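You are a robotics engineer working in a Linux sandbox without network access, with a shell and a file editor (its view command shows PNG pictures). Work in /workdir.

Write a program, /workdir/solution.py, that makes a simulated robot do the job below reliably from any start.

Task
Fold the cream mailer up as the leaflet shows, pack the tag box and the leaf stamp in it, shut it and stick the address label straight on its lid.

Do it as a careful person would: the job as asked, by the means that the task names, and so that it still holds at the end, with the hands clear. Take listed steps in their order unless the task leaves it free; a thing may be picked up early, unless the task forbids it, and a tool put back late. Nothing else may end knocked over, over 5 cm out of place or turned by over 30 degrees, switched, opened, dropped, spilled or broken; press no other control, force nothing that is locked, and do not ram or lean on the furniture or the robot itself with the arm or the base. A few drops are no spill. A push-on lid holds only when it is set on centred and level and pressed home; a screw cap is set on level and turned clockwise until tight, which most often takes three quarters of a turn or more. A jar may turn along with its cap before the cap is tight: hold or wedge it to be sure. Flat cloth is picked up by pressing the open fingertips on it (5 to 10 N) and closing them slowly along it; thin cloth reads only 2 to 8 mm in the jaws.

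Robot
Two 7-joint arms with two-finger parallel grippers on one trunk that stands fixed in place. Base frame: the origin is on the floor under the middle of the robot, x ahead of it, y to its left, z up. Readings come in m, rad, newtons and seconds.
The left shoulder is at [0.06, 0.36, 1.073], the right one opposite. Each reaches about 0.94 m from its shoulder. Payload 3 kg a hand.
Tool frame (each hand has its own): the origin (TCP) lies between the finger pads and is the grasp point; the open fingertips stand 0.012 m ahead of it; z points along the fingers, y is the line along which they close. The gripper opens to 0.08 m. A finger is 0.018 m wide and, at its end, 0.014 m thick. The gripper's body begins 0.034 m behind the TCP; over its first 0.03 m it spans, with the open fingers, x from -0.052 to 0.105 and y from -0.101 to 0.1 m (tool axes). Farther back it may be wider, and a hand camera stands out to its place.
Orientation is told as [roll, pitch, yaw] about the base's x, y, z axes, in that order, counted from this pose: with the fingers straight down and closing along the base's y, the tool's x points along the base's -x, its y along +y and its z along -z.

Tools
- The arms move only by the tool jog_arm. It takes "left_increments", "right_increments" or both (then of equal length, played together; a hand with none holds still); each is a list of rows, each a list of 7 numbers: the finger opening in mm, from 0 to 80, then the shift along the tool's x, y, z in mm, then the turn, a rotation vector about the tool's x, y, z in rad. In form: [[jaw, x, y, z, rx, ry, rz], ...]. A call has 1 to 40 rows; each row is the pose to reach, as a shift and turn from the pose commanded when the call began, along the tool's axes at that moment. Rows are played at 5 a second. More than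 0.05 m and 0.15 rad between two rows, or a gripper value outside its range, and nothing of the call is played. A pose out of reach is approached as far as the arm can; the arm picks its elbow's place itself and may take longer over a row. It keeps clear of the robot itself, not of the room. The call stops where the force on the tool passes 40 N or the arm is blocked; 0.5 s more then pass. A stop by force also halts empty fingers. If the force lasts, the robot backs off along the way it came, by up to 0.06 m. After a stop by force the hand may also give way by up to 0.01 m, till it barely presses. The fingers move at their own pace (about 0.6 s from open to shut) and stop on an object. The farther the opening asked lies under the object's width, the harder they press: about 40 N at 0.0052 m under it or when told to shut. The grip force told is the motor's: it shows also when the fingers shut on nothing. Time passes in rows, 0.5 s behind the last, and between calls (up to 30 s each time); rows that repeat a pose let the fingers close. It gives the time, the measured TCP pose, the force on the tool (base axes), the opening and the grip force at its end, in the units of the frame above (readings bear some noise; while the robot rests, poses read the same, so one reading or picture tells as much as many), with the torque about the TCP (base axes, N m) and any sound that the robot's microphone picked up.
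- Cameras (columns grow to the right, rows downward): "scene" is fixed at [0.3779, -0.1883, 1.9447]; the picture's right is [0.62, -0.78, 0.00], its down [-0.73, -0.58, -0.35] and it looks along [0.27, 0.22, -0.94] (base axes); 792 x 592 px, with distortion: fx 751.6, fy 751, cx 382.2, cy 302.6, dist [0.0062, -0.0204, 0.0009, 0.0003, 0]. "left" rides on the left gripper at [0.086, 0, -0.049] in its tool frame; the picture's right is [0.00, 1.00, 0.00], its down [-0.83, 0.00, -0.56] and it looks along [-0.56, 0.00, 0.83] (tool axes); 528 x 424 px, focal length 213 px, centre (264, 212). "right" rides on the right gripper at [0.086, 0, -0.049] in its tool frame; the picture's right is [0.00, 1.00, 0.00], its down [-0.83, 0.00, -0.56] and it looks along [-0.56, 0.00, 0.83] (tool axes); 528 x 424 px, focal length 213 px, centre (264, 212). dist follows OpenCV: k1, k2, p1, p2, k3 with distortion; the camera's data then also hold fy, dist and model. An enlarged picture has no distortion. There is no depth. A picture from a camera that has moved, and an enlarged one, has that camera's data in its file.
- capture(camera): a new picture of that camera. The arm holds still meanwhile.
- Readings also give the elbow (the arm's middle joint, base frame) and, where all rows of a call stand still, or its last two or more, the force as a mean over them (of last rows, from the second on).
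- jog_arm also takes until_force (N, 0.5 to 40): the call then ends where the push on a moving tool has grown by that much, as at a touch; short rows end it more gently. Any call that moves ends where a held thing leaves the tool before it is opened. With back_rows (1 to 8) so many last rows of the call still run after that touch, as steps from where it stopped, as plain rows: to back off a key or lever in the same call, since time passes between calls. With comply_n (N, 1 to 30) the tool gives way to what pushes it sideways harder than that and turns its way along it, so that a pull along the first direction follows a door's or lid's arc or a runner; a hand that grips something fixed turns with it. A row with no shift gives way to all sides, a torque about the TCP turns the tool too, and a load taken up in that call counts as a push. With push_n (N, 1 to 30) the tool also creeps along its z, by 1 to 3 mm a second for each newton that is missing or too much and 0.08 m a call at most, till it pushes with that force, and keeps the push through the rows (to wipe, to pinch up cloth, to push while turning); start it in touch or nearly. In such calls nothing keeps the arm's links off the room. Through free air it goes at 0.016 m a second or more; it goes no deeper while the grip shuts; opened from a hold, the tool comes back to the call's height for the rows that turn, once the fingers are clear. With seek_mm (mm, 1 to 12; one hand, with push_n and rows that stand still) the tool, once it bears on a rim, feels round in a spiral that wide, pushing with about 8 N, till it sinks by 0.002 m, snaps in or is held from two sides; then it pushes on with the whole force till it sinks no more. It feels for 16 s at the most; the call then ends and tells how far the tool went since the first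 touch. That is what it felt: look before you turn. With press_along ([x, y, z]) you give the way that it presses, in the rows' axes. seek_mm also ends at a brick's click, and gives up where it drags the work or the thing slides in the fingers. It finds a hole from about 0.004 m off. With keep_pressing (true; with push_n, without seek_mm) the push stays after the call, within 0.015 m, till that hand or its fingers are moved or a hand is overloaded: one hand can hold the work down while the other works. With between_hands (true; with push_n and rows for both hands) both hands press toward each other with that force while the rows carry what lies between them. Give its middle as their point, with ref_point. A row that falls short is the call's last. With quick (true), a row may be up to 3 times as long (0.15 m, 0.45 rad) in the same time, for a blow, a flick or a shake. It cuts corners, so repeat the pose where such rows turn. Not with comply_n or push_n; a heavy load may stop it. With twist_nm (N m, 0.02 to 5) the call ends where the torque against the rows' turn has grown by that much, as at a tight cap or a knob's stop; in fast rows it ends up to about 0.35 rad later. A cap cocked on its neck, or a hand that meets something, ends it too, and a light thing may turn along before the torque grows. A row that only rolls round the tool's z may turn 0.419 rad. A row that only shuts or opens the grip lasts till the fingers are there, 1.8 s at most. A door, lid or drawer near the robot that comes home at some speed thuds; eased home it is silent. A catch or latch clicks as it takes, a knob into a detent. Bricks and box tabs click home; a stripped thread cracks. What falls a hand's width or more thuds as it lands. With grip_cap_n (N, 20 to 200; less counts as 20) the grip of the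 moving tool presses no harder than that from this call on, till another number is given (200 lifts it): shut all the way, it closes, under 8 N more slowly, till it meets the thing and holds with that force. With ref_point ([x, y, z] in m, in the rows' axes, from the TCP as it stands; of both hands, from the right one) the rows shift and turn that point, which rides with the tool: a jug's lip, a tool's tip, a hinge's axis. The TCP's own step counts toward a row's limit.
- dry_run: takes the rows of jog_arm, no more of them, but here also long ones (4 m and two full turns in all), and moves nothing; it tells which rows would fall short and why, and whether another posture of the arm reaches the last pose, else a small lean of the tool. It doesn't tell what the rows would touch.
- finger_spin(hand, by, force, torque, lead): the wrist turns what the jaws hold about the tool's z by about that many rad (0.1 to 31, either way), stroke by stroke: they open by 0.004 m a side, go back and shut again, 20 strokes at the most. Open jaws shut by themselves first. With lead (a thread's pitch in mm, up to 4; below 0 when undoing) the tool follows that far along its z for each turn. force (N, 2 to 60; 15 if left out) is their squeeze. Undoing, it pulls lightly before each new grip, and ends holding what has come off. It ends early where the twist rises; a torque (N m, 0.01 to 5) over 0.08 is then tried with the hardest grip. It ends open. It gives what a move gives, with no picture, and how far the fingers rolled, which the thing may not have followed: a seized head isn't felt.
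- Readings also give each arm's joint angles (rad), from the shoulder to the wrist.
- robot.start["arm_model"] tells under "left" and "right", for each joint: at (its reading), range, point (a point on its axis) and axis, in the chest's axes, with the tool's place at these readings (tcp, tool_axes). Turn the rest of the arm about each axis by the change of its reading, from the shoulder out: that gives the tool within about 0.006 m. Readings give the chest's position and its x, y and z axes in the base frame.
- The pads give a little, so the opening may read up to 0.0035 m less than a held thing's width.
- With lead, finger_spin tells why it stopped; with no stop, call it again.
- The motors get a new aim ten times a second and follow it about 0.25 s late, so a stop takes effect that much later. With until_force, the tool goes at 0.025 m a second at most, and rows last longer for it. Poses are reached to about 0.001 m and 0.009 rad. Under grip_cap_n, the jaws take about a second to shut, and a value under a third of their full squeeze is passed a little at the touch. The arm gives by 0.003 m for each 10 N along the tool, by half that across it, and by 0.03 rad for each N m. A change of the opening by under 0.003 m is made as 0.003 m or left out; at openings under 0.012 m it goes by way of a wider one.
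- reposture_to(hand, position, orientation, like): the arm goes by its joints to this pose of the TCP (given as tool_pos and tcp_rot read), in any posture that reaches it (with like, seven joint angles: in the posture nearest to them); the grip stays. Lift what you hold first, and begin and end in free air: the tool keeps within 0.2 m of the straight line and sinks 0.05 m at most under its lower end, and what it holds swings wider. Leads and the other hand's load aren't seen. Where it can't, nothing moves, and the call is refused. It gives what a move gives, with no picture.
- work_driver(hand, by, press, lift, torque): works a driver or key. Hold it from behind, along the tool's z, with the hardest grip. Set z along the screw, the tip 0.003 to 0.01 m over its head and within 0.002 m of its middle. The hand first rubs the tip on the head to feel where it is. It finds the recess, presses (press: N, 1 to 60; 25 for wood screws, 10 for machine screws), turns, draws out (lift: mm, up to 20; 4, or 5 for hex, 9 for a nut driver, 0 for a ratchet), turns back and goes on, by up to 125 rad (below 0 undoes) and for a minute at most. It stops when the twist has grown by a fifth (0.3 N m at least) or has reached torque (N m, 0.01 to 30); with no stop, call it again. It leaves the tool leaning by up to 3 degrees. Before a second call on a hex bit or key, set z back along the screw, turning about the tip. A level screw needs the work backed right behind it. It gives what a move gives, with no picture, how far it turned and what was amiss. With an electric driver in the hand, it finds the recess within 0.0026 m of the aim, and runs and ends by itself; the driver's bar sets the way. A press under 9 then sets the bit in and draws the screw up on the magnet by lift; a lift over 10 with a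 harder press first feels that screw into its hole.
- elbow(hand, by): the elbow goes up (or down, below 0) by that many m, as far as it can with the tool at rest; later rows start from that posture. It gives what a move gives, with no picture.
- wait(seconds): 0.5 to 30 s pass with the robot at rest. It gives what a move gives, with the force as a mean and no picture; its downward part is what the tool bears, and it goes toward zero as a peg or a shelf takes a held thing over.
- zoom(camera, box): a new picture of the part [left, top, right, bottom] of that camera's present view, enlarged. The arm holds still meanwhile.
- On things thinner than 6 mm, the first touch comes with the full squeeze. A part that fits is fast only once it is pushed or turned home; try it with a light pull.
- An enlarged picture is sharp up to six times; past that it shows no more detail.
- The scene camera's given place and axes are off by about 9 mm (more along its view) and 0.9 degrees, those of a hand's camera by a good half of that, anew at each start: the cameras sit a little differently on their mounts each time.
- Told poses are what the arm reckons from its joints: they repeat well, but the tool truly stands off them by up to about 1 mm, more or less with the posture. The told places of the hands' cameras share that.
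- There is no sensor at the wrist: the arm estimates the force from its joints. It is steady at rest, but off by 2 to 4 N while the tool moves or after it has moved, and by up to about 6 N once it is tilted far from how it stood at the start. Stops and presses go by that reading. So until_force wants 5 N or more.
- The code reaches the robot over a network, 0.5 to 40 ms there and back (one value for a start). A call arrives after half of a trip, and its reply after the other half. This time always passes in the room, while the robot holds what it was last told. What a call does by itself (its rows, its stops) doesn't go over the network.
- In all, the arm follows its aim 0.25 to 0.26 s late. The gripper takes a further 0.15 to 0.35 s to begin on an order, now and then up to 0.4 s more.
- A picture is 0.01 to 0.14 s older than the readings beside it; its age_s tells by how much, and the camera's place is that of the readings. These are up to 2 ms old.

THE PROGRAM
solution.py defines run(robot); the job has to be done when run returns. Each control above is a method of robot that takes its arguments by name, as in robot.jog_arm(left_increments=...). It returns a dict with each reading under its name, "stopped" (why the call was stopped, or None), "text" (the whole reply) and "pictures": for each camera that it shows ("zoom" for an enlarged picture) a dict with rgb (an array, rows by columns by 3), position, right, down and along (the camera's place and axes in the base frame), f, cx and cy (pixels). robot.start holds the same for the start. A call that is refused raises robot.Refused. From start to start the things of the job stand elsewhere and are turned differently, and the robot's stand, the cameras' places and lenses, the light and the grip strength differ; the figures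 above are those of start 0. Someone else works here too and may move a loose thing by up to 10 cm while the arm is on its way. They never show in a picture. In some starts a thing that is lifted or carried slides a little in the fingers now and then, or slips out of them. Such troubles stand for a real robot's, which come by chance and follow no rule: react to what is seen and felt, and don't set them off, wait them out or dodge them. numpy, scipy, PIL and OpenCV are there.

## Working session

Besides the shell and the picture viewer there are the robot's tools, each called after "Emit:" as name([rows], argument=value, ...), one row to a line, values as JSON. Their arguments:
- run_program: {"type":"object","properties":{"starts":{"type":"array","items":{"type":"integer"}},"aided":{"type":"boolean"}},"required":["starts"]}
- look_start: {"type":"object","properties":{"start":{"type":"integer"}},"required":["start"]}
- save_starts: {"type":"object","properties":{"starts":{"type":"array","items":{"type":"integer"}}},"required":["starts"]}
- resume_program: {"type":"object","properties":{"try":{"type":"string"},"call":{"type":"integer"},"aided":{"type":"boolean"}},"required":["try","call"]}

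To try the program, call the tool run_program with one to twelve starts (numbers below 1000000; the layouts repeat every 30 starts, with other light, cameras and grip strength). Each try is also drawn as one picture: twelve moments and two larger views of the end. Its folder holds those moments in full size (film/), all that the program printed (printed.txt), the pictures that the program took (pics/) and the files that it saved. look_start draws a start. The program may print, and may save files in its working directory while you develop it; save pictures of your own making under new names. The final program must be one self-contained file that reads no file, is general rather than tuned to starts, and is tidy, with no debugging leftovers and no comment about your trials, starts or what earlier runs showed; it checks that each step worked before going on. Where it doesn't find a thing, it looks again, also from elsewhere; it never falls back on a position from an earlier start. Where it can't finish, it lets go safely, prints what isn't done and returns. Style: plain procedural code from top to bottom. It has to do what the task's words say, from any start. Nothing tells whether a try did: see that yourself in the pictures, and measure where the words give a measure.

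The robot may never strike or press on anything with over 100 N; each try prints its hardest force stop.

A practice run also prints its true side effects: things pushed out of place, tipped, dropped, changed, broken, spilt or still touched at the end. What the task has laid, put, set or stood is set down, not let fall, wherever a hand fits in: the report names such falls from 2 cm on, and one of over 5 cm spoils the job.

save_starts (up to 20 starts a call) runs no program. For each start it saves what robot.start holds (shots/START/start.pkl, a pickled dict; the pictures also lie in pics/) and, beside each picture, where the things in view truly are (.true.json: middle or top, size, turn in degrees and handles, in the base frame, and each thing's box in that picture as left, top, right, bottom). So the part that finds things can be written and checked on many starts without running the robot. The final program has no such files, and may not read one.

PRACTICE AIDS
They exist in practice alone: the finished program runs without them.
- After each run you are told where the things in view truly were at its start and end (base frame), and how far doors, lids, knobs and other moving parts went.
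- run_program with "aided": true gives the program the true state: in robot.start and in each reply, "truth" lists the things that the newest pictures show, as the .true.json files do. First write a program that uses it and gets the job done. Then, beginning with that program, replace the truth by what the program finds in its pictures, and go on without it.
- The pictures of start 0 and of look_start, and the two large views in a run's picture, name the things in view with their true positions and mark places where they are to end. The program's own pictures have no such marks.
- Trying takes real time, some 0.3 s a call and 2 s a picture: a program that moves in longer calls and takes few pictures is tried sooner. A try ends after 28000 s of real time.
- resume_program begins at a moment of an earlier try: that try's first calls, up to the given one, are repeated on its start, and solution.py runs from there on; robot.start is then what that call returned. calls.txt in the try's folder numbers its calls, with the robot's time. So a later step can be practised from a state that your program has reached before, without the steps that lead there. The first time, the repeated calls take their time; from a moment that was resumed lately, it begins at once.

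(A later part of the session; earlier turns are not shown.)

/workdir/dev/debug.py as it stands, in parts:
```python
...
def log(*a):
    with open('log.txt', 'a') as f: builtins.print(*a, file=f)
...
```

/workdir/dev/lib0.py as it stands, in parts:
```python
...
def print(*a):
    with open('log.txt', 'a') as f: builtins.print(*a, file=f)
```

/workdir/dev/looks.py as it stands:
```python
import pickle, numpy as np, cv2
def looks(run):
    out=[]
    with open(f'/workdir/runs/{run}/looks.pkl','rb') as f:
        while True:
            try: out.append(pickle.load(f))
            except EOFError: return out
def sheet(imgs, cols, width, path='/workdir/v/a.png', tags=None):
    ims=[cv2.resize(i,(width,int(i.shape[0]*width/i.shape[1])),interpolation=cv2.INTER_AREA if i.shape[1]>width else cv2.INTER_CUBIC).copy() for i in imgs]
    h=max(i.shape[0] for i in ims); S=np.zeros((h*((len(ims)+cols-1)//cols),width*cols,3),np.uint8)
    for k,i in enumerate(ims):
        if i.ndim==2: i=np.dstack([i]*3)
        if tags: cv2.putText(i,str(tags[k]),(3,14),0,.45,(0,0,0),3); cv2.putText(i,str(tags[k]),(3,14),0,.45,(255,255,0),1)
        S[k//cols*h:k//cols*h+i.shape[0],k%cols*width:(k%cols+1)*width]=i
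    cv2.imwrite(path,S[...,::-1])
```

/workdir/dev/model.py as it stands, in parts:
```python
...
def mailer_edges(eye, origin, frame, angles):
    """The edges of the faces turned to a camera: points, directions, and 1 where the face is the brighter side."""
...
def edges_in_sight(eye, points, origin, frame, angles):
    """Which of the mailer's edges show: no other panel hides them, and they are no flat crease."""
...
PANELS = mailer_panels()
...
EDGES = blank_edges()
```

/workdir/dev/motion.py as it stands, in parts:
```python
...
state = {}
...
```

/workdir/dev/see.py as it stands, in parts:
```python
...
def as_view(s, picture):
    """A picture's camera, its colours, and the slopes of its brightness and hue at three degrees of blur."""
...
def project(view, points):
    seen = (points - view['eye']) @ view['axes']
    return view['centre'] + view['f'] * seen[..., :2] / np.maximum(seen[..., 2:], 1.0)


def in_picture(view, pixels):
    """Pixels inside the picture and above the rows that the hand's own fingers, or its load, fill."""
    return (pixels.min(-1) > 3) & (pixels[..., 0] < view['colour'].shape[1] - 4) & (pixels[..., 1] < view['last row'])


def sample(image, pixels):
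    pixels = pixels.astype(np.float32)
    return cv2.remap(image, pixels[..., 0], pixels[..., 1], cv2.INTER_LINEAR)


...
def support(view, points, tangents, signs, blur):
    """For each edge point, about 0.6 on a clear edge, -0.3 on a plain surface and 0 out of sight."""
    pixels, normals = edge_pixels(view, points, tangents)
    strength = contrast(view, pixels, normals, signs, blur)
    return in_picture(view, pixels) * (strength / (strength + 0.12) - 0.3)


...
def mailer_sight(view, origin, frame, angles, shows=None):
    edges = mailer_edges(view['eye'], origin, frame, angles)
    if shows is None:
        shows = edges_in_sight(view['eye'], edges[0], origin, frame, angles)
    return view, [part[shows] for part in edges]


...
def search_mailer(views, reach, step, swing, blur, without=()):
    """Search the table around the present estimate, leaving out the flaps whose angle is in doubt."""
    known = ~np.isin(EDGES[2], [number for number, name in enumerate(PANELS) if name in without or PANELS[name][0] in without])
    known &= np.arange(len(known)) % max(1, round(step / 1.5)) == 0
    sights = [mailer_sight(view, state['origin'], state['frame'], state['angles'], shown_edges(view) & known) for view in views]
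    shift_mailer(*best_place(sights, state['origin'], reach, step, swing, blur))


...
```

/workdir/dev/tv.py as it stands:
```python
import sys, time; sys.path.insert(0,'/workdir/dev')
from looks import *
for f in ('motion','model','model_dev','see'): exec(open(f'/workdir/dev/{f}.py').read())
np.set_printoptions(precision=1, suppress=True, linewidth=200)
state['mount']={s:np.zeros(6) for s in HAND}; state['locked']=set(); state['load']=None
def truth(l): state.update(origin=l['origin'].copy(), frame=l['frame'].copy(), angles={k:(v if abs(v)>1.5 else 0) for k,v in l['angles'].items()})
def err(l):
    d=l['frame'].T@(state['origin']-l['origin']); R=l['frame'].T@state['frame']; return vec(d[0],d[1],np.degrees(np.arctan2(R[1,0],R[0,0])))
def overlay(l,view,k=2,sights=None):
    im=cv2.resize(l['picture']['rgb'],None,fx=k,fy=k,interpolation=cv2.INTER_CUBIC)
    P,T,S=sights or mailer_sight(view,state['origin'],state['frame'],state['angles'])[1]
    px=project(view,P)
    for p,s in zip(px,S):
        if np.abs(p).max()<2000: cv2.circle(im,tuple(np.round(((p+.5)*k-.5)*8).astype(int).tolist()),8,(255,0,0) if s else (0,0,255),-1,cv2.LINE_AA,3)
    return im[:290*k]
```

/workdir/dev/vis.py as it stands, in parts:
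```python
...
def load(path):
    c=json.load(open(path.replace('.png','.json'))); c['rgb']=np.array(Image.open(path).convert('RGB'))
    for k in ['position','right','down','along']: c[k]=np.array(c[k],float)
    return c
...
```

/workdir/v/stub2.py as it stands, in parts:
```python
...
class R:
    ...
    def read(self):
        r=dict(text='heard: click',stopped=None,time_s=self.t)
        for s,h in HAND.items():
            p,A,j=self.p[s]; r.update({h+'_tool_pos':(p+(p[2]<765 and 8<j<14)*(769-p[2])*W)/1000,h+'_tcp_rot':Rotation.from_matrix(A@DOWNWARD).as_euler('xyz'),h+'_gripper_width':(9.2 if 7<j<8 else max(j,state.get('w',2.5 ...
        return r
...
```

```bash
cd /workdir; cat dev/model.py | sed -n 1,111p; cat dev/reg.py
```

```text
# ---------------------------------------------------------------- the mailer's panels
# Each panel: its parent, a point of its crease, the way it points when flat, and its outline (u, v).

def mirrored(half):
    return half + [(u, -v) for u, v in reversed(half)]


def mailer_panels():
    panels = {
        'base': (None, None, None, mirrored([(-59, 93), (59, 93)])),
        'front': ('base', (-59, 0), -U, mirrored([(-108, 0), (-110, 7.5), (-118.3, 11), (-118.3, 90), (-59, 90)])),
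        'back': ('base', (59, 0), U, mirrored([(59, 90), (118, 90)])),
        'lid': ('back', (118, 0), U, mirrored([(118, 82.6), (233, 82.6)])),
        'tuck': ('lid', (233, 0), U, mirrored([(233, 77.6), (268, 77.6), (280.7, 72.3), (286, 59.6)])),
    }
    ear = [(62.5, 90), (116.5, 90), (114.5, 120.5), (100.5, 145.5), (66, 145.5), (62.8, 142)]
    wing = [(120.5, 82.6), (226.5, 82.6), (219, 111), (208.5, 132.4), (170, 132.4), (147.7, 119.8), (133, 107), (124.5, 94)]
    inner = [(-56.2, 159), (-53.5, 217), (53.5, 217), (56.2, 159)]
    for s in HAND:
        panels['front ear', s] = 'front', (0, s * 90), s * V, [(-u, s * v) for u, v in ear]
        panels['back ear', s] = 'back', (0, s * 90), s * V, [(u, s * v) for u, v in ear]
        panels['wing', s] = 'lid', (0, s * 82.6), s * V, [(u, s * v) for u, v in wing]
        panels['outer', s] = 'base', (0, s * 93), s * V, [(-60.6, s * 93), (-60.6, s * 152), (60.6, s * 152), (60.6, s * 93)]
        panels['top', s] = ('outer', s), (0, s * 152), s * V, [(-56, s * 152), (-56, s * 159), (56, s * 159), (56, s * 152)]
        panels['inner', s] = ('top', s), (0, s * 159), s * V, [(u, s * v) for u, v in inner]
    return panels


def rectangle(length, width, centre=(0, 0)):
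    return np.array([(-1, -1), (1, -1), (1, 1), (-1, 1)]) * vec(length, width) / 2 + centre


def along_outline(corners, spacing, hole=False):
    """Points spread along an outline and its direction at each, running with the material on the left."""
    corners = np.array([(u, v, 0.0) for u, v in corners])
    if (np.cross(corners, np.roll(corners, -1, 0))[:, 2].sum() < 0) != hole:
        corners = corners[::-1]
    points, tangents = [], []
    for a, b in zip(corners, np.roll(corners, -1, 0)):
        count = int(np.linalg.norm(b - a) / spacing + 0.3)
        points += [a + (b - a) * (k + 0.5) / count for k in range(count)]
        tangents += [unit(b - a)] * count if count else []
    return np.array(points), np.array(tangents)


def blank_map():
    """The flat blank at half a millimetre a cell, each cell holding its panel's number, or -1."""
    cells = np.full((1200, 1200), -1, np.int32)
    for number, panel in enumerate(PANELS.values()):
        cv2.fillPoly(cells, [np.round(32 * (np.array(panel[3])[:, ::-1] + 300)).astype(np.int32)], number, shift=4)
    return cells


def panel_at(flat_points):
    cell = np.clip(np.round(2 * (flat_points[:, :2] + 300)), 0, 1199).astype(int)
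    return BLANK[cell[:, 0], cell[:, 1]]


def blank_edges():
    """Points on all outlines and slots: place, direction, panel, and the flap whose crease it is (or -1)."""
    outlines = [along_outline(panel[3], 5) for panel in PANELS.values()]
    owners = list(range(len(PANELS))) + [0] * 4
    outlines += [along_outline(rectangle(25, 4.5, centre), 5, hole=True) for centre in rectangle(63, 174.5)]
    points, tangents = (np.vstack(part) for part in zip(*outlines))
    owner = np.repeat(owners, [len(part) for part, _ in outlines])
    beyond = panel_at(points + 0.8 * np.cross(tangents, W))
    return points, tangents, owner, np.where((beyond < 0) | (beyond == owner), -1, np.maximum(owner, beyond))


def panel_poses(origin, frame, angles):
    """For each panel, the turn and the shift that take points of the flat blank into the room."""
    poses = {None: (frame, origin)}
    for name, (parent, crease, out, _) in PANELS.items():
        spin, shift = poses[parent]
        if angles.get(name):
            pivot, fold = vec(*crease, MID), turn(np.cross(out, W), angles[name])
            spin, shift = spin @ fold, shift + spin @ (pivot - fold @ pivot)
        poses[name] = spin, shift
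    return (np.array(part) for part in zip(*(poses[name] for name in PANELS)))


def mailer_edges(eye, origin, frame, angles):
    """The edges of the faces turned to a camera: points, directions, and 1 where the face is the brighter side."""
    points, tangents, owner, crease = EDGES
    spins, shifts = panel_poses(origin, frame, angles)
    eyes = np.einsum('pij,pi->pj', spins, eye - shifts)[owner]
    side, outward = np.sign(eyes[:, 2] - MID)[:, None], np.cross(tangents, W)
    bend = np.array([angles.get(name, 0.0) for name in PANELS] + [0.0])[crease][:, None]
    flat = points + MID * (1 + side) * W - MID * side * sin(bend) * outward
    cut_shows, upward = ((eyes - points) * outward).sum(1) > 0, side[:, 0] * spins[owner, 2, 2]
    brighter = (crease < 0) & (upward > np.where(cut_shows, 0.4, 0.9))
    places = np.einsum('nij,nj->ni', spins[owner], flat) + shifts[owner]
    return places, np.einsum('nij,nj->ni', spins[owner], side * tangents), 1.0 * brighter


def edges_in_sight(eye, points, origin, frame, angles):
    """Which of the mailer's edges show: no other panel hides them, and they are no flat crease."""
    _, _, owner, crease = EDGES
    shows = np.array([angles.get(name, 0.0) for name in PANELS] + [90.0])[crease] > 55
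    for number, (spin, shift) in enumerate(zip(*panel_poses(origin, frame, angles))):
        near, far = (points - shift) @ spin - MID * W, (eye - shift) @ spin - MID * W
        part = near[:, 2] / (near[:, 2] - far[2] + 1e-9)
        shows &= (owner == number) | (part <= 0) | (part > 1) | (panel_at(near + part[:, None] * (far - near)) != number)
    return shows


PANELS = mailer_panels()
BLANK = blank_map()
EDGES = blank_edges()
exec(open('dev/tv.py').read())
import sys, copy, glob
state['calibrated']=True
shift=float(sys.argv[1]); runs=sys.argv[2:]
_f=fit_mailer
def fit_mailer(*a,**k):
    state['share']=_f(*a,**k); return state['share']
rng=np.random.default_rng(0); rows=[]
for run in runs:
    L=looks(run)
    for k,l in enumerate(L):
        if l['kind']!='look' or (shift and k%3): continue
        state.update(copy.deepcopy(l['belief'])); 
        if shift:
            a=rng.uniform(0,6.3); state['origin']=state['origin']+rng.uniform(18,shift)*vec(np.cos(a),np.sin(a),0)
        take_view=lambda s: as_view(s,l['picture'])
        t0=time.time()
        try: look(l['s'],*l['names'],**{n:l[n] for n in ('low','high') if l.get(n) is not None},**(l.get('limits') or {})); bad=''
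        except Trouble: bad='TROUBLE'
        e=err(l); da=[round(state['angles'][n]-l['angles'].get(n,np.nan),1) for n in l['names']]
        rows.append((state['share'],np.abs(e).max(),time.time()-t0))
        if shift and np.abs(e).max()>3.5 or not shift and (bad or state['share']<.76 or np.abs(e).max()>3.2 or any(abs(x)>4.5 for x in da)): print(run,k,l['s'],l['names'],f"{state['share']:.2f}",e,da,bad,flush=True)
r=np.array(rows); print(len(r),'share pct',np.percentile(r[:,0],[0,5,25,50]).round(2).tolist(),'err',np.percentile(r[:,1],[50,90,100]),'time',r[:,2].mean().round(2),r[:,2].max().round(2))
```

```bash
cd /workdir; cat dev/tv.py; nproc; cat > v/ears.py <<'E'
exec(open('dev/tv.py').read())
import glob, copy, sys
state['calibrated']=True
keep=[]
for d in sorted(glob.glob('runs/06[3-9]_*')+glob.glob('runs/07*_*')):
    run=d[5:]
    try: L=looks(run)
    except Exception: continue
    for k,l in enumerate(L):
        if l['kind']=='look' and l['names'] and l['names'][0][0]=='front ear' and l['names'][0] in l['angles']:
            keep.append(dict(l,run=run,k=k))
pickle.dump(keep,open('v/ears.pkl','wb')); print(len(keep))
l=[x for x in keep if x['run']=='076_start455'][0]; m=[x for x in keep if x['run']=='076_start440' and x['s']==-1]
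import re
pics=sorted(glob.glob('runs/075_start440/pics/*right.png')); print([p[-13:] for p in pics])
sheet([l['picture']['rgb'][20:300,100:450],m[0]['picture']['rgb'][20:300,100:450],m[1]['picture']['rgb'][20:300,100:450]],3,525)
E
python3 v/ears.py; ls runs/075_start440/pics/*left.png | cut -c24- | tr '\n' ' '
```

```text
import sys, time; sys.path.insert(0,'/workdir/dev')
from looks import *
for f in ('motion','model','model_dev','see'): exec(open(f'/workdir/dev/{f}.py').read())
np.set_printoptions(precision=1, suppress=True, linewidth=200)
state['mount']={s:np.zeros(6) for s in HAND}; state['locked']=set(); state['load']=None
def truth(l): state.update(origin=l['origin'].copy(), frame=l['frame'].copy(), angles={k:(v if abs(v)>1.5 else 0) for k,v in l['angles'].items()})
def err(l):
    d=l['frame'].T@(state['origin']-l['origin']); R=l['frame'].T@state['frame']; return vec(d[0],d[1],np.degrees(np.arctan2(R[1,0],R[0,0])))
def overlay(l,view,k=2,sights=None):
    im=cv2.resize(l['picture']['rgb'],None,fx=k,fy=k,interpolation=cv2.INTER_CUBIC)
    P,T,S=sights or mailer_sight(view,state['origin'],state['frame'],state['angles'])[1]
    px=project(view,P)
    for p,s in zip(px,S):
        if np.abs(p).max()<2000: cv2.circle(im,tuple(np.round(((p+.5)*k-.5)*8).astype(int).tolist()),8,(255,0,0) if s else (0,0,255),-1,cv2.LINE_AA,3)
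    return im[:290*k]
2
151
['000_right.png', '003_right.png', '059_right.png', '061_right.png', '064_right.png', '066_right.png', '071_right.png', '134_right.png', '147_right.png', '155_right.png', '157_right.png', '175_right.png', '224_right.png', '232_right.png', '240_right.png', '248_right.png', '281_right.png', '385_right.png', '430_right.png', '433_right.png', '440_right.png', '446_right.png', '449_right.png', '452_right.png', '458_right.png', '465_right.png', '509_right.png', '518_right.png', '541_right.png', '544_right.png']
000_left.png 002_left.png 007_left.png 016_left.png 025_left.png 034_left.png 043_left.png 047_left.png 049_left.png 051_left.png 054_left.png 070_left.png 076_left.png 083_left.png 098_left.png 106_left.png 108_left.png 124_left.png 189_left.png 198_left.png 213_left.png 262_left.png 264_left.png 274_left.png 289_left.png 297_left.png 304_left.png 340_left.png 379_left.png 468_left.png 484_left.png 491_left.png 500_left.png 523_left.png 524_left.png 525_left.png 537_left.png 551_left.png 554_left.png 592_left.png 
```

View /workdir/v/a.png

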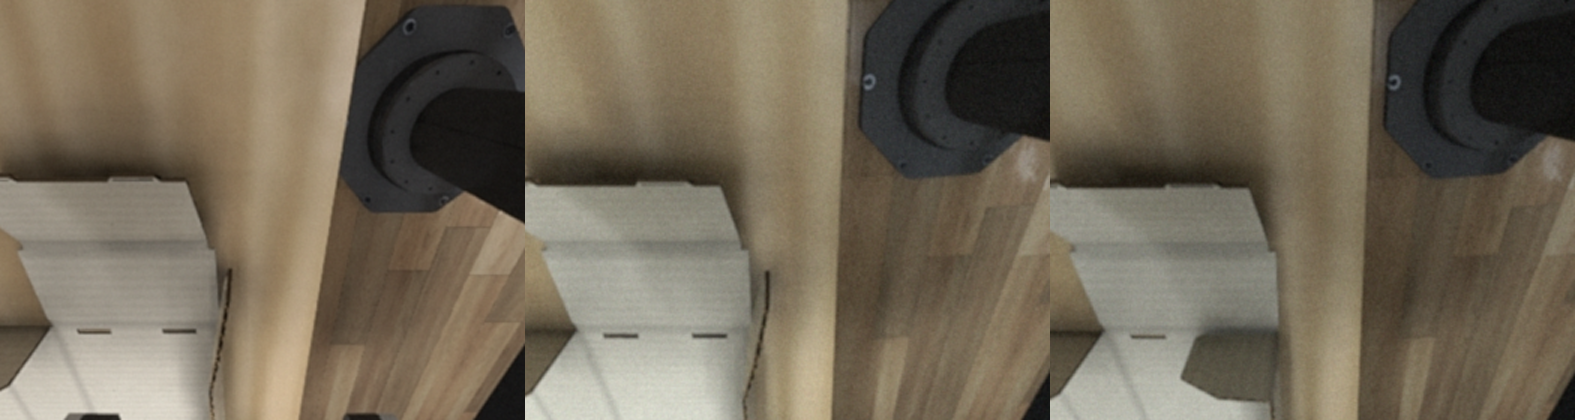

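```bash
cd /workdir; python3 - <<'E'
import sys; sys.path.insert(0,'dev')
from looks import *
P=['213_left','224_right','232_right','240_right','248_right','281_right']
sheet([cv2.imread(f'runs/075_start440/pics/{p}.png')[...,::-1][20:330,90:470] for p in P],3,520,tags=P)
E
```

```text
(no output)
```

View /workdir/v/a.png

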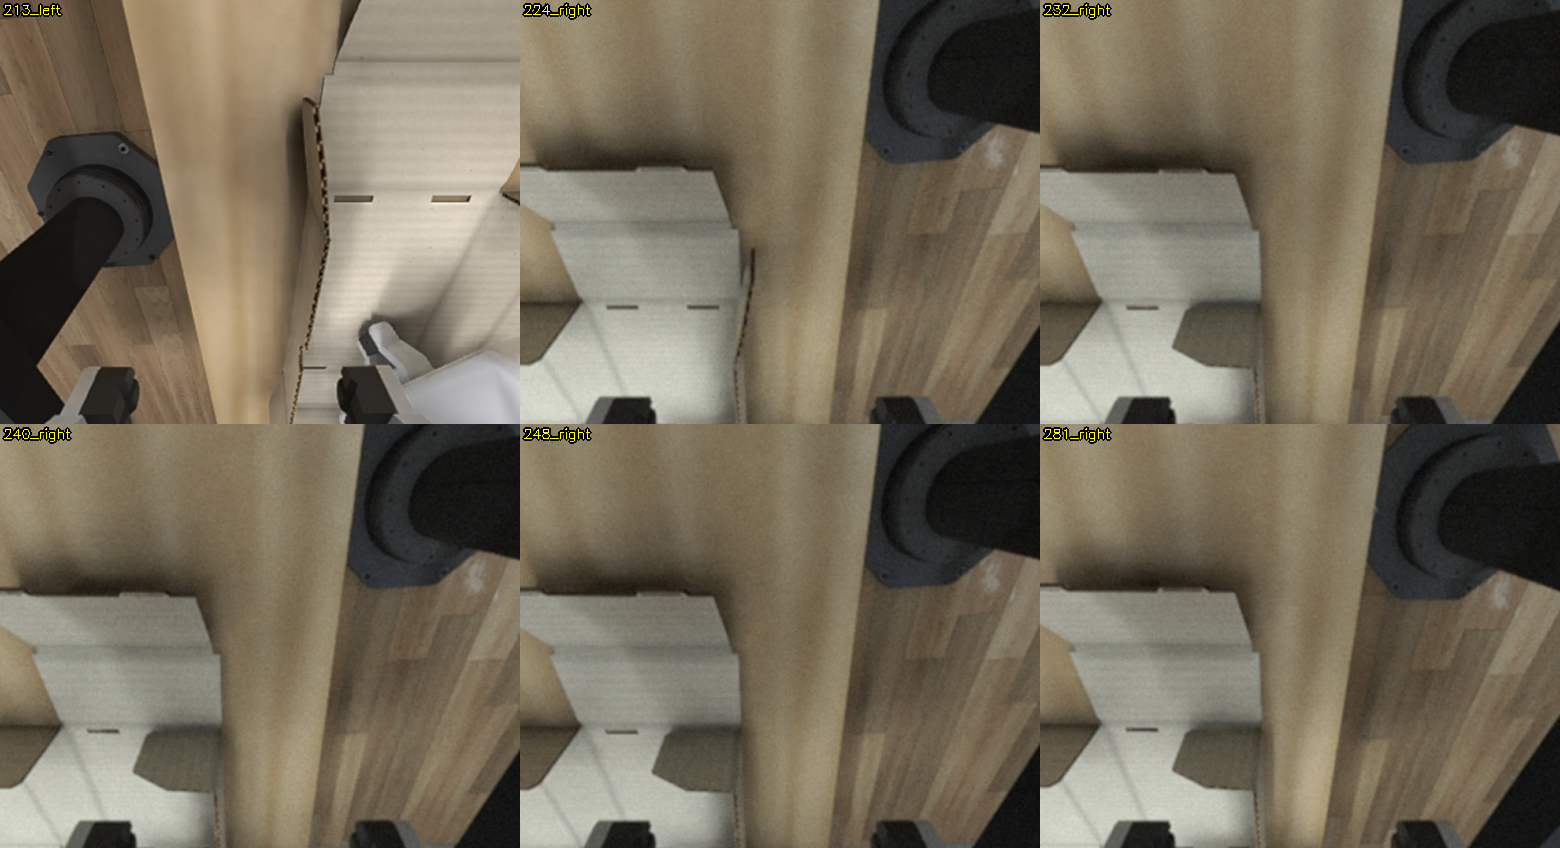

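```bash
cd /workdir; cat > v/ears2.py <<'E'
exec(open('dev/tv.py').read())
import copy
state['calibrated']=True
K=pickle.load(open('v/ears.pkl','rb')); rows=[]
for l in K:
    state.update(copy.deepcopy(l['belief'])); name=l['names'][0]; s=l['s']; view=as_view(s,l['picture']); number=list(PANELS).index(name)
    search_mailer([view],15,1.5,6,1.6,without=(name,))
    def sc(a):
        ang={**state['angles'],name:a}; pose=state['origin'],state['frame'],ang
        e=mailer_edges(view['eye'],*pose); shows=edges_in_sight(view['eye'],e[0],*pose)
        sup=support(view,e[0][None],e[1],e[2],0.8)[0]*shows; own=(EDGES[2]==number)&shows&in_picture(view,project(view,e[0]))
        return sup.sum(), sup[own].mean() if own.any() else 0, sup[own].sum()
    A=np.arange(-20,116); S=np.array([sc(a) for a in A])
    lo=S[A<35,0].max(); hi=S[A>=35,0].max(); ah=A[A>=35][S[A>=35,0].argmax()]
    pts=np.array([[(u,s*90,w) for u in (-50,-40,-30,-20) for w in (25,35,45)],[(u,s*70,3) for u in (5,12,19,26) for w in (25,35,45)]],float)
    b=sample(view['colour'],project(view,pts@state['frame'].T+state['origin'])).mean((1,2))
    rows.append((l['angles'][name],hi-lo,ah,S[A==ah,1][0],b[0]-b[1],s)); 
r=np.array(rows); np.save('v/ears.npy',r)
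np.set_printoptions(precision=2)
for tag,m in (('open',r[:,0]<40),('folded',r[:,0]>=40)):
    print(tag,m.sum())
    for j,n in enumerate(('true','hi-lo','best hi','own support','dark')): print('  ',n,np.percentile(r[m,j],[0,2,10,50,90,98,100]))
E
time python3 v/ears2.py
```

```text
open 76
   true [-14.5  -14.   -13.4  -13.2   -9.3   -4.45  -0.7 ]
   hi-lo [-15.57 -13.83 -11.37  -7.67  -3.73  -1.32   0.99]
   best hi [ 99.   99.   99.  101.5 102.  104.  104. ]
   own support [-0.09 -0.04 -0.02  0.02  0.09  0.13  0.15]
   dark [-0.25 -0.22 -0.21 -0.15 -0.07 -0.06 -0.05]
folded 75
   true [88.8  89.   89.34 90.3  91.76 92.95 93.2 ]
   hi-lo [ 0.57  2.23  4.32  8.42 11.26 14.72 15.04]
   best hi [88. 88. 89. 90. 92. 93. 94.]
   own support [0.25 0.26 0.29 0.35 0.39 0.41 0.41]
   dark [-0.69 -0.67 -0.62 -0.55 -0.49 -0.45 -0.45]
real	2m27.969s
user	2m24.565s
sys	0m4.974s
```

```bash
cd /workdir; cat > v/margins.py <<'E'
exec(open('dev/tv.py').read())
import copy, glob, collections
state['calibrated']=True
R=collections.defaultdict(list)
for d in sorted(glob.glob('runs/067_*')+glob.glob('runs/07[26]_*')):
    run=d[5:]
    try: L=looks(run)
    except Exception: continue
    for k,l in enumerate(L):
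        if l['kind']!='look' or not l['names'] or l['names'][0] not in l['angles'] or l['names'][0][0]=='front ear': continue
        state.update(copy.deepcopy(l['belief'])); name=l['names'][0]; view=as_view(l['s'],l['picture']); lim=l.get('limits') or {}
        search_mailer([view],15,1.5,6,1.6,without=(name,))
        A=np.arange(lim.get('low',0),lim.get('high',115)+1,2)
        def sc(a):
            p,t,g=mailer_sight(view,state['origin'],state['frame'],{**state['angles'],name:a})[1]; return support(view,p[None],t,g,0.8).sum()
        S=np.array([sc(a) for a in A]); true=l['angles'][name]; near=np.abs(A-true)<=9
        if near.any(): R[str(name),int(round(true/25)*25)].append((S[near].max()-S[~near].max(),A[~near][S[~near].argmax()],true,run[-3:]))
for key,v in sorted(R.items()):
    v.sort(); m=np.array([x[0] for x in v]); print(key,len(v),'median %.1f'%np.median(m),' '.join(f'{x[0]:.1f}@{x[1]}/{x[2]:.0f}({x[3]})' for x in v[:3]))
E
nohup python3 v/margins.py > v/margins.txt 2>&1 &
cat > v/seat.py <<'E'
import glob,re
for d in sorted(glob.glob('runs/06[37]_*')+glob.glob('runs/07[26]_*')):
    try: T=open(d+'/log.txt').read()
    except: continue
    out=d[5:]
    for a,b,S in (('== raise the back','== lock the right','L'),('== lock the right','== pack the tag','R')):
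        if a not in T or b not in T: continue
        part=T[T.index(a):T.index(b)]
        h=re.findall(rf'# hold d\[(.*?)\] dyaw (\S+).* {S}i=(\d+) {S}o=90 {S}t=(\d+)',part)
        out+=f' | {S} '+' '.join(f'{x[2]}' for x in h if int(x[3])<85)+(f' d[{h[0][0]}] {h[0][1]}' if h else '')
    print(out)
E
python3 v/seat.py
```

```text
063_start121 | L 109 105 d[1.1 1. ] -0.2 | R 110 106 96 d[-0.1 -0.2] 0.2
063_start124 | L  d[-1.   0.4] -0.6 | R 108 107 98 d[-0.8 -1. ] -0.2
063_start125 | L  d[-0.1 -0.6] -0.7 | R 107 107 d[1.3 0.3] -0.1
063_start126 | L 109 106 118 107 d[-1.9  3.2] -1.0 | R 109 107 116 107 d[ 4.  -0.6] -0.5
063_start128 | L 108 107 118 108 d[0.6 0.4] 0.2 | R 108 107 d[1.3 0.8] 0.2
063_start130 | L 108 107 116 108 d[-1.5  2.9] -0.8 | R 107 106 110 107 d[ 1.  -1.1] -0.4
063_start131 | L 107 106 115 108 d[-1.3  1.9] -1.5 | R 108 107 d[1.8 0.1] -0.4
063_start136 | L 109 108 d[-2.   2.7] -0.4 | R 108 106 d[ 1.2 -0.5] -0.3
063_start138 | L 109 107 d[-1.4  2.3] -0.7 | R 119 106 d[ 0.  -1.2] -0.1
063_start143 | L 109 108 d[-1.9  1.8] -0.5 | R 108 107 d[2.6 0.3] -0.2
063_start144 | L 109 106 d[-1.5  2.3] -1.8 | R 108 106 d[-0.6 -0.2] 0.0
063_start149 | L 109 106 112 108 d[-0.5  2.2] -1.3 | R 108 107 d[ 0.8 -1.3] -0.4
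067_start321 | L 109 107 102 d[-3.3  1. ] -0.4 | R 108 106 d[ 0.7 -0.6] -0.1
067_start322 | L 108 104 d[0.1 1. ] -1.1 | R 108 107 110 107 109 106 98 d[-0.5 -0.7] -0.1
067_start329 | L 109 107 d[-0.3  1.1] -0.3 | R 109 106 d[ 2.1 -0.9] -0.8
067_start343 | L 109 107 d[-1.   0.9] -0.8 | R 107 107 98 d[ 0.6 -0.6] 0.3
067_start359 | L 109 107 118 108 98 d[-0.1  1.8] -1.0 | R 108 106 98 d[-0.7  0.8] 0.5
067_start389 | L 109 107 d[-1.6  0.2] -0.8 | R 120 105 d[ 2.1 -0.9] -0.1
072_start390 | L 108 108 109 107 d[-2.8 -0.6] -0.5 | R 106 106 108 107 111 107 109 106 109 106 108 106 109 106 d[-1.2  0.1] 0.4
072_start391 | L 108 107 109 107 d[-2.5  1.9] 0.4 | R 108 106 109 107 111 106 109 106 110 107 108 106 109 107 98 d[ 1.4 -0.1] -0.3
072_start393 | L 109 108 d[0.7 0.7] -1.3 | R 108 103 98 d[ 0.6 -1.2] 0.2
072_start396 | L  d[-2.7  0.7] -0.3 | R 108 107 97 d[1.1 0.3] -0.5
072_start397 | L  d[-1.4  1.2] -0.3 | R 120 106 99 d[-0.4 -0.1] -0.1
072_start399 | L 107 107 d[-0.7  2. ] -1.2 | R 107 109 106 d[ 2.5 -0.5] -0.2
072_start402 | L 108 106 d[-2.1  2.4] 0.3 | R 119 106 d[0.8 0.7] -0.0
072_start403 | L 109 108 112 108 d[-2.1  1.9] -1.6 | R 109 108 96 d[ 2.7 -1.4] -0.4
072_start406 | L 109 108 d[-1.9  0.9] -0.6 | R 107 106 111 107 109 106 110 106 110 d[-0.2 -0.6] 0.3
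072_start407 | L 108 106 d[-1.1  2. ] -0.9 | R 108 107 98 d[ 3.  -1.7] -0.7
072_start414 | L 108 106 116 108 d[-0.8  2. ] -0.5 | R 108 107 d[1.7 0.5] -0.4
072_start415 | L 110 108 d[-1.7  2.1] -1.1 | R 120 105 d[ 0.9 -0.4] 0.2
076_start425 | L 107 107 d[-2.4  2.7] -0.6 | R 107 108 109 107 d[1.5 0.9] -0.2
076_start440 | L 108 106 d[1.2 1.5] -0.8 | R 108 107 d[ 0.5 -0.8] -0.4
076_start442 | L 108 104 112 107 111 106 d[0.9 2. ] 0.3 | R 108 107 d[ 3.5 -0.3] -1.1
076_start445 | L 108 107 d[1.7 2.1] -0.7 | R 108 107 100 d[ 0.9 -0.8] -0.6
076_start446 | L  d[1.3 1.6] -0.3 | R 120 105 97 d[1.8 1.3] 0.2
076_start447 | L 114 107 d[-2.3  0.8] -1.0 | R 106 103 109 107 d[ 0.2 -1.7] -0.1
076_start448 | L 109 107 d[0.3 0.9] -0.4 | R 107 106 109 107 109 105 d[ 3.  -2.4] -0.6
076_start455 | L 107 107 114 108 d[-1.7  1.3] -0.1 | R 108 107 d[ 2.3 -1.1] -0.7
```

```bash
cd /workdir; show(){ echo "--- $1"; awk '/== lock the right/,/== pack the tag/' runs/$1/log.txt | awk '/^# hold/{n++} n>=1' | sed -E 's/ (F=|B=).* (Rbe=[0-9]+ Rfe=[0-9-]+ Ri=[0-9]+ Ro=[0-9]+ Rt=[0-9]+).*/ \2/; s/ z0 tilt 0//; s/  +/ /g' | sed -n "$2" | cut -c1-150; }; show 072_start391 '7,84p'; show 076_start455 '7,26p'
```

```text
--- 072_start391
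 t653 R[ -5 -87 41] e[0.7 3.8 4.5] F[0 7 9] j17.7 (lF[ 2 -1 12])
 t654 R[ -5 -88 36] e[1. 2.7 4.2] F[ 1 4 11] j15.6 (lF[ 2 0 13])
 t655 R[ -5 -89 34] e[0.9 1.3 2.5] F[0 2 7] j12.6 (lF[ 2 0 14])
 t656 R[ -5 -90 34] e[0.9 0.8 2. ] F[0 1 7] j11.6 (lF[ 2 -1 12])
 t658 R[ -4 -90 31] e[ 1.6 -0.7 8.6] F[-4 -9 21] j11.2 (lF[ 2 0 13])
 t659 R[ -4 -89 30] e[ 1.7 -0.3 11.2] F[ -7 -11 27] j11.6 (lF[ 3 0 10])
 t661 R[ -4 -89 30] e[ 1.9 0.2 13.6] F[ -6 -11 30] j11.9 (lF[ 3 1 11])
 t662 R[ -4 -89 30] e[ 2. 0.3 14.9] F[ -7 -10 31] j12.2 (lF[ 3 0 10])
# hold d[ 1.4 -0.1] dyaw -0.3 Rbe=90 Rfe=90 Ri=108 Ro=90 Rt=69
 t667 R[ -3 -89 30] e[ 2.6 -0.2 15.4] j12.9 (lF[ 1 1 12])
 t668 R[ -3 -88 29] e[ 2.9 0.9 14.4] F[ -5 -10 29] j13.3 (lF[ 2 2 10])
 t669 R[ -3 -88 29] e[ 3. 1.1 16.5] F[ -6 -12 33] j13.3 (lF[ 3 2 11])
# hold d[2.3 1. ] dyaw 0.1 Rbe=92 Rfe=92 Ri=106 Ro=90 Rt=70
 t674 R[ -5 -89 32] e[ 1.2 0.4 -0.1] j16.3 (lF[ 1 1 13])
 t675 R[ -4 -89 32] e[ 1.5 -0.3 0.1] j9.5 (lF[ 1 2 12])
 t676 R[ -4 -89 32] e[ 1.5 -0.3 0.1] j9.5 (lF[ 1 2 12])
 t679 R[ -4 -89 29] e[ 2.2 0.7 16.6] F[ -9 -12 35] j10.9 (lF[ 3 3 10])
# hold d[2.3 1. ] dyaw 0.1 Rbe=90 Rfe=90 Ri=109 Ro=90 Rt=69
 t684 R[ -3 -89 30] e[ 2.9 0.6 17.3] F[-1 1 4] j12.6 (lF[ 1 2 12])
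 t685 R[ -3 -88 29] e[ 2.9 1.8 16.7] ea1.2 F[ -8 -10 35] j12.6 (lF[ 3 3 10])
# hold d[2.3 2. ] dyaw 0.4 Rbe=90 Rfe=91 Ri=107 Ro=90 Rt=70
 t689 R[ -5 -89 32] j16.0 (lF[ 1 2 12])
 t691 R[ -5 -89 32] j10.2 (lF[ 1 2 12])
 t692 R[ -5 -89 32] j10.2 (lF[ 1 2 12])
 t695 R[ -3 -88 30] e[ 2.9 1.1 17. ] F[-2 0 6] j10.2 stopped in row 14 (right hand): force 40 N
 t696 L[-57 65 51] e[2. 2.8 3.5] F[ 4 6 11] j2.7 (rF[-2 0 7])
# hold d[3.3 2. ] dyaw 0.1 Rbe=90 Rfe=90 Ri=111 Ro=90 Rt=67
 t700 R[ -3 -88 30] F[-1 1 7] j13.3 (lF[ 3 5 12])
 t702 R[ -3 -88 29] e[ 2.8 1.4 14.2] F[-2 -7 31] j13.3 (lF[ 4 6 11])
# hold d[2.3 2. ] dyaw 0.1 Rbe=91 Rfe=90 Ri=106 Ro=90 Rt=69
 t707 R[ -7 -89 31] e[-1.3 0.4 -1.4] j13.6 (lF[ 1 4 13])
 t708 R[ -6 -90 31] e[-0.3 -1. -1.3] F[-3 -2 4] j9.9 (lF[ 2 3 12])
 t709 R[ -6 -90 31] e[-0.3 -1. -1.3] F[-3 -2 5] j9.9 (lF[ 2 3 12])
 t712 R[ -6 -89 29] e[ 0.4 0.9 14.2] F[ -9 -11 32] j10.9 (lF[ 3 4 11])
# hold d[2.3 1. ] dyaw 0.1 Rbe=90 Rfe=90 Ri=109 Ro=90 Rt=69
 t717 R[ -5 -90 30] e[ 1.1 0.5 15.3] F[-1 3 3] j12.6 (lF[ 2 3 12])
 t718 R[ -5 -88 29] e[ 1.2 1.9 14.4] F[-3 -5 29] j12.9 (lF[ 3 4 11])
 t719 R[ -5 -88 29] e[ 1.2 2. 16.2] F[-5 -7 34] j13.3 (lF[ 3 3 10])
# hold d[2.3 1. ] dyaw 0.1 Rbe=90 Rfe=90 Ri=106 Ro=90 Rt=70
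 t724 R[ -7 -90 31] e[-1. -0. -1.3] j16.3 (lF[ 1 3 12])
 t725 R[ -7 -91 31] j9.2 (lF[ 1 3 12])
 t726 R[ -7 -91 31] j9.2 (lF[ 1 3 12])
 t729 R[ -6 -89 29] e[-0.1 1.1 16.1] F[ -9 -10 32] j10.5 (lF[ 3 3 10])
# hold d[1.3 0.9] dyaw -0.2 Rbe=90 Rfe=90 Ri=110 Ro=90 Rt=69
 t734 R[ -6 -90 30] e[ 0.3 0.5 17. ] j12.6 (lF[ 2 3 12])
 t735 R[ -6 -89 29] e[ 0.5 1.9 15.8] F[-8 -8 34] j12.6 (lF[ 3 4 10])
# hold d[2.3 1. ] dyaw 0.1 Rbe=90 Rfe=91 Ri=107 Ro=90 Rt=70
 t740 R[ -7 -90 31] e[-1. 0.1 -1.3] j16.0 (lF[ 1 3 13])
 t741 R[ -7 -90 31] j9.9 (lF[ 1 3 12])
 t742 R[ -7 -90 31] j9.9 (lF[ 1 3 12])
 t745 R[ -6 -89 29] e[-0.4 1. 15.9] F[-10 -12 35] j11.6 (lF[3 3 9])
# hold d[ 1.4 -0.1] dyaw -0.3 Rbe=90 Rfe=90 Ri=108 Ro=90 Rt=69
 t750 R[ -6 -90 30] e[ 0.5 0.7 16.9] j13.3 (lF[ 1 3 12])
 t751 R[ -5 -89 29] e[ 0.6 1.9 15.8] F[ -9 -12 35] j13.3 (lF[ 3 3 10])
# hold d[1.3 0.9] dyaw 0.1 Rbe=92 Rfe=92 Ri=106 Ro=90 Rt=70
 t756 R[ -7 -90 31] j16.3 (lF[ 1 3 11])
 t757 R[ -7 -91 31] F[ 0 -2 4] j9.2 (lF[ 1 3 12])
 t758 R[ -7 -90 31] F[ 1 -2 4] j9.5 (lF[ 1 3 12])
 t761 R[ -6 -90 29] e[-0.2 0.8 15.8] F[ -9 -12 36] j10.9 (lF[ 3 3 10])
# hold d[ 1.4 -0.1] dyaw -0.2 Rbe=90 Rfe=90 Ri=109 Ro=90 Rt=69
 t766 R[ -6 -90 30] e[ 0.4 0.7 16.8] j12.6 (lF[ 1 3 12])
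 t767 R[ -5 -89 29] e[ 0.7 2. 16. ] ea1.2 F[ -8 -10 34] j12.9 (lF[ 2 4 10])
# hold d[1.3 0.9] dyaw 0.1 Rbe=90 Rfe=90 Ri=107 Ro=90 Rt=70
 t771 R[ -7 -90 31] j16.0 (lF[ 1 3 11])
 t772 R[ -7 -91 31] j9.2 (lF[ 1 3 12])
 t774 R[ -7 -91 31] j9.2 (lF[ 1 3 13])
 t777 R[ -6 -90 28] e[ 0.3 1. 14.8] F[ -9 -10 31] j10.9 (lF[ 2 3 10]) heard: click, click
# hold d[ 1.4 -0.1] dyaw -0.3 Rbe=90 Rfe=90 Ri=98 Ro=90 Rt=82
 t782 R[ -5 -90 28] e[ 1. 0.3 15.1] j12.6 (lF[ 0 4 14])
 t783 R[ -5 -89 27] e[ 1.2 1.7 14.1] F[-3 -5 31] j12.9 (lF[ 2 3 11])
 t784 R[ -5 -89 27] e[ 1.3 1.7 15.3] F[-4 -7 34] j12.9 (lF[ 2 4 11])
# hold d[ 1.4 -0.1] dyaw -0.2 Rbe=90 Rfe=90 Ri=92 Ro=90 Rt=89
 t789 R[ -6 -90 146] j59.8 (lF[ 0 4 13])
 t791 R[ -50 -330 189] j70.0 (lF[ 0 3 12])
 t792 L[-59 61 50] j2.7
 t794 L[-59 -22 50] j2.7
 t796 L[-60 61 50] j27.9
 t797 L[-60 89 104] e[-1.3 -1. -0.5] j27.9
--- 076_start455
 t573 R[ -6 -87 39] e[-0.5 3.2 1.7] F[2 2 3] j16.6 stopped in row 6 (right hand): the held thing left the tool; the commanded pose is now the measured
 t574 L[-57 62 52] e[ 0.7 -0.8 4.3] F[-3 -4 11] j2.9
 t575 R[ -6 -89 38] e[-0.1 1.7 1.1] F[0 6 3] j16.6 (lF[-3 -4 11])
 t576 R[ -5 -89 34] e[0.7 1.4 2. ] F[1 4 5] j16.3 (lF[-3 -4 11])
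 t577 R[ -5 -90 33] F[0 4 2] j11.5 (lF[-3 -4 11])
 t578 R[ -5 -90 33] j10.9 (lF[-3 -4 12])
 t580 R[ -5 -90 32] e[ 1.1 -0.2 9.7] F[-6 -4 23] j11.0 (lF[-1 -4 10])
 t582 R[ -5 -90 31] e[ 1. 0.1 11.6] F[-6 -3 26] j11.5 (lF[ 0 -3 10])
 t583 R[ -5 -90 30] e[ 1.2 0.2 14.5] F[-8 -5 33] j11.7 (lF[ 0 -4 9])
# hold d[ 2.3 -1.1] dyaw -0.7 Rbe=90 Rfe=-72 Ri=108 Ro=90 Rt=70
 t588 R[ -4 -90 31] e[ 2.1 0.4 15.3] j12.8 (lF[-1 -3 10])
 t589 R[ -4 -89 30] e[ 2.2 1.2 14.4] F[-7 -6 32] j12.5 (lF[ 1 -3 9])
# hold d[ 2.3 -0.1] dyaw -0.4 Rbe=90 Rfe=-70 Ri=107 Ro=90 Rt=70
 t593 R[ -6 -90 32] j15.8 (lF[-1 -2 11])
 t594 R[ -6 -90 32] j10.1 (lF[ 0 -3 10])
 t596 R[ -6 -90 32] j10.1 (lF[-1 -3 10])
 t599 R[ -5 -90 29] e[ 1. 0.5 12.7] F[-7 -5 30] j9.1 (lF[ 1 -2 8]) heard: click, click
 t600 R[ -5 -89 29] e[ 1.1 0.6 14.4] F[-9 -7 35] j9.1 (lF[ 1 -2 8])
# hold d[ 3.3 -0.1] dyaw -0.4 Rbe=90 Rfe=-73 Ri=92 Ro=90 Rt=88
 t605 R[ -5 -90 29] e[ 1.2 0.4 14.6] j12.2 (lF[ 0 -2 9])
```

```bash
cd /workdir; cat > v/seat2.py <<'E'
import glob,re,numpy as np
rows=[]
for d in sorted(glob.glob('runs/06[37]_*')+glob.glob('runs/07[26]_*')):
    try: T=open(d+'/log.txt').read()
    except: continue
    for a,b,S,s in (('== raise the back','== lock the right','L',1),('== lock the right','== pack the tag','R',-1)):
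        if a not in T or b not in T: continue
        part=T[T.index(a):T.index(b)].split('\n'); n=0; seg=[]
        for l in part:
            m=re.match(rf'# hold .* {S}i=(\d+) {S}o=90 {S}t=(\d+)',l)
            if not m: seg.append(l); continue
            click=any('click' in x for x in seg); last=None
            for x in seg:
                g=re.match(rf'  t\d+ {S}\[(.*?)\](?: e\[(.*?)\])?(?: ea\S+)? F\[(.*?)\] j([\d.]+)',x)
                if g and float(g.group(3).split()[2])>18:
                    last=[float(v) for v in g.group(2).split()],[float(v) for v in g.group(3).split()],float(g.group(4))
                    if 'click' in x: break
            if last: rows.append((s,n,click,s*last[0][1],last[1][0],s*last[1][1],last[1][2],last[2]))
            n+=1; seg=[]
            if click: break
r=np.array(rows,float); np.set_printoptions(precision=1,suppress=True,linewidth=160)
for s in (1,-1):
    print('side',s)
    for k in range(3):
        for c in (0,1):
            m=(r[:,0]==s)&(r[:,1]%6==2*k)&(r[:,2]==c)
            if m.any(): print('  guiding',(9.4,9.0,9.7)[k],'click',c,'n',m.sum(),'e_out,Fu,F_out,Fz,j',r[m,3:].mean(0),'sd',r[m,3:].std(0))
    print('  clicks at open jaw',((r[:,0]==s)&(r[:,1]%2==1)&(r[:,2]==1)).sum())
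    m=(r[:,0]==s)&(r[:,1]%2==0)&(r[:,1]>0)
    for lo,hi in ((-30,-6),(-6,-3),(-3,0),(0,3),(3,6),(6,9),(9,30)):
        q=m&(r[:,5]>=lo)&(r[:,5]<hi)
        if q.any(): print('  later presses F_out',lo,hi,'n',q.sum(),'clicks',r[q,2].sum(), 'j of misses', r[q&(r[:,2]==0),7])
E
python3 v/seat2.py; cat v/margins.txt
```

```text
side 1
  guiding 9.4 click 0 n 33 e_out,Fu,F_out,Fz,j [ 0.5 -8.6  2.3 33.4 10.8] sd [0.3 2.4 1.8 1.2 0.6]
  guiding 9.4 click 1 n 6 e_out,Fu,F_out,Fz,j [ 0.5 -6.3  2.5 26.2 10.2] sd [0.5 3.1 1.7 5.2 0.5]
  guiding 9.0 click 0 n 6 e_out,Fu,F_out,Fz,j [ -0.  -12.2   1.7  33.8   9.4] sd [0.2 2.  2.6 1.8 0.6]
  guiding 9.0 click 1 n 20 e_out,Fu,F_out,Fz,j [-0.1 -7.7  1.4 30.2 10.1] sd [0.3 2.2 2.1 2.4 0.4]
  guiding 9.7 click 1 n 11 e_out,Fu,F_out,Fz,j [-0.1 -9.   0.3 29.5 10.3] sd [0.3 1.9 1.4 2.3 0.5]
  clicks at open jaw 1
  later presses F_out -3 0 n 8 clicks 7.0 j of misses [9.]
  later presses F_out 0 3 n 19 clicks 17.0 j of misses [ 9.  10.2]
  later presses F_out 3 6 n 10 clicks 7.0 j of misses [10.4  8.9  9. ]
  later presses F_out 6 9 n 1 clicks 1.0 j of misses []
side -1
  guiding 9.4 click 0 n 43 e_out,Fu,F_out,Fz,j [-0.5 -8.1 10.5 32.5 11. ] sd [0.5 1.8 2.5 1.2 1.2]
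  guiding 9.4 click 1 n 2 e_out,Fu,F_out,Fz,j [-0.9 -8.5  8.  32.  10.9] sd [0.2 0.5 1.  2.  0. ]
  guiding 9.0 click 0 n 11 e_out,Fu,F_out,Fz,j [-1.1 -9.5  9.4 33.5 10.8] sd [0.5 1.4 2.3 1.9 1. ]
  guiding 9.0 click 1 n 30 e_out,Fu,F_out,Fz,j [-1.1 -8.5  9.  31.1 10.8] sd [0.3 1.8 2.1 1.3 0.5]
  guiding 9.7 click 0 n 5 e_out,Fu,F_out,Fz,j [-1.2 -9.6 10.6 34.2 11.3] sd [0.1 1.  2.2 1.2 0.3]
  guiding 9.7 click 1 n 4 e_out,Fu,F_out,Fz,j [-1.1 -8.5  7.  32.  11.3] sd [0.4 1.1 1.2 1.6 0.4]
  clicks at open jaw 2
  later presses F_out 3 6 n 4 clicks 2.0 j of misses [13.2 10.8]
  later presses F_out 6 9 n 18 clicks 16.0 j of misses [11.  11.6]
  later presses F_out 9 30 n 35 clicks 18.0 j of misses [ 8.6 10.6 10.4 11.  11.  11.2 11.  10.9 10.9 10.5 11.6 10.9 11.4 11.  11.1 10.6 11. ]
```

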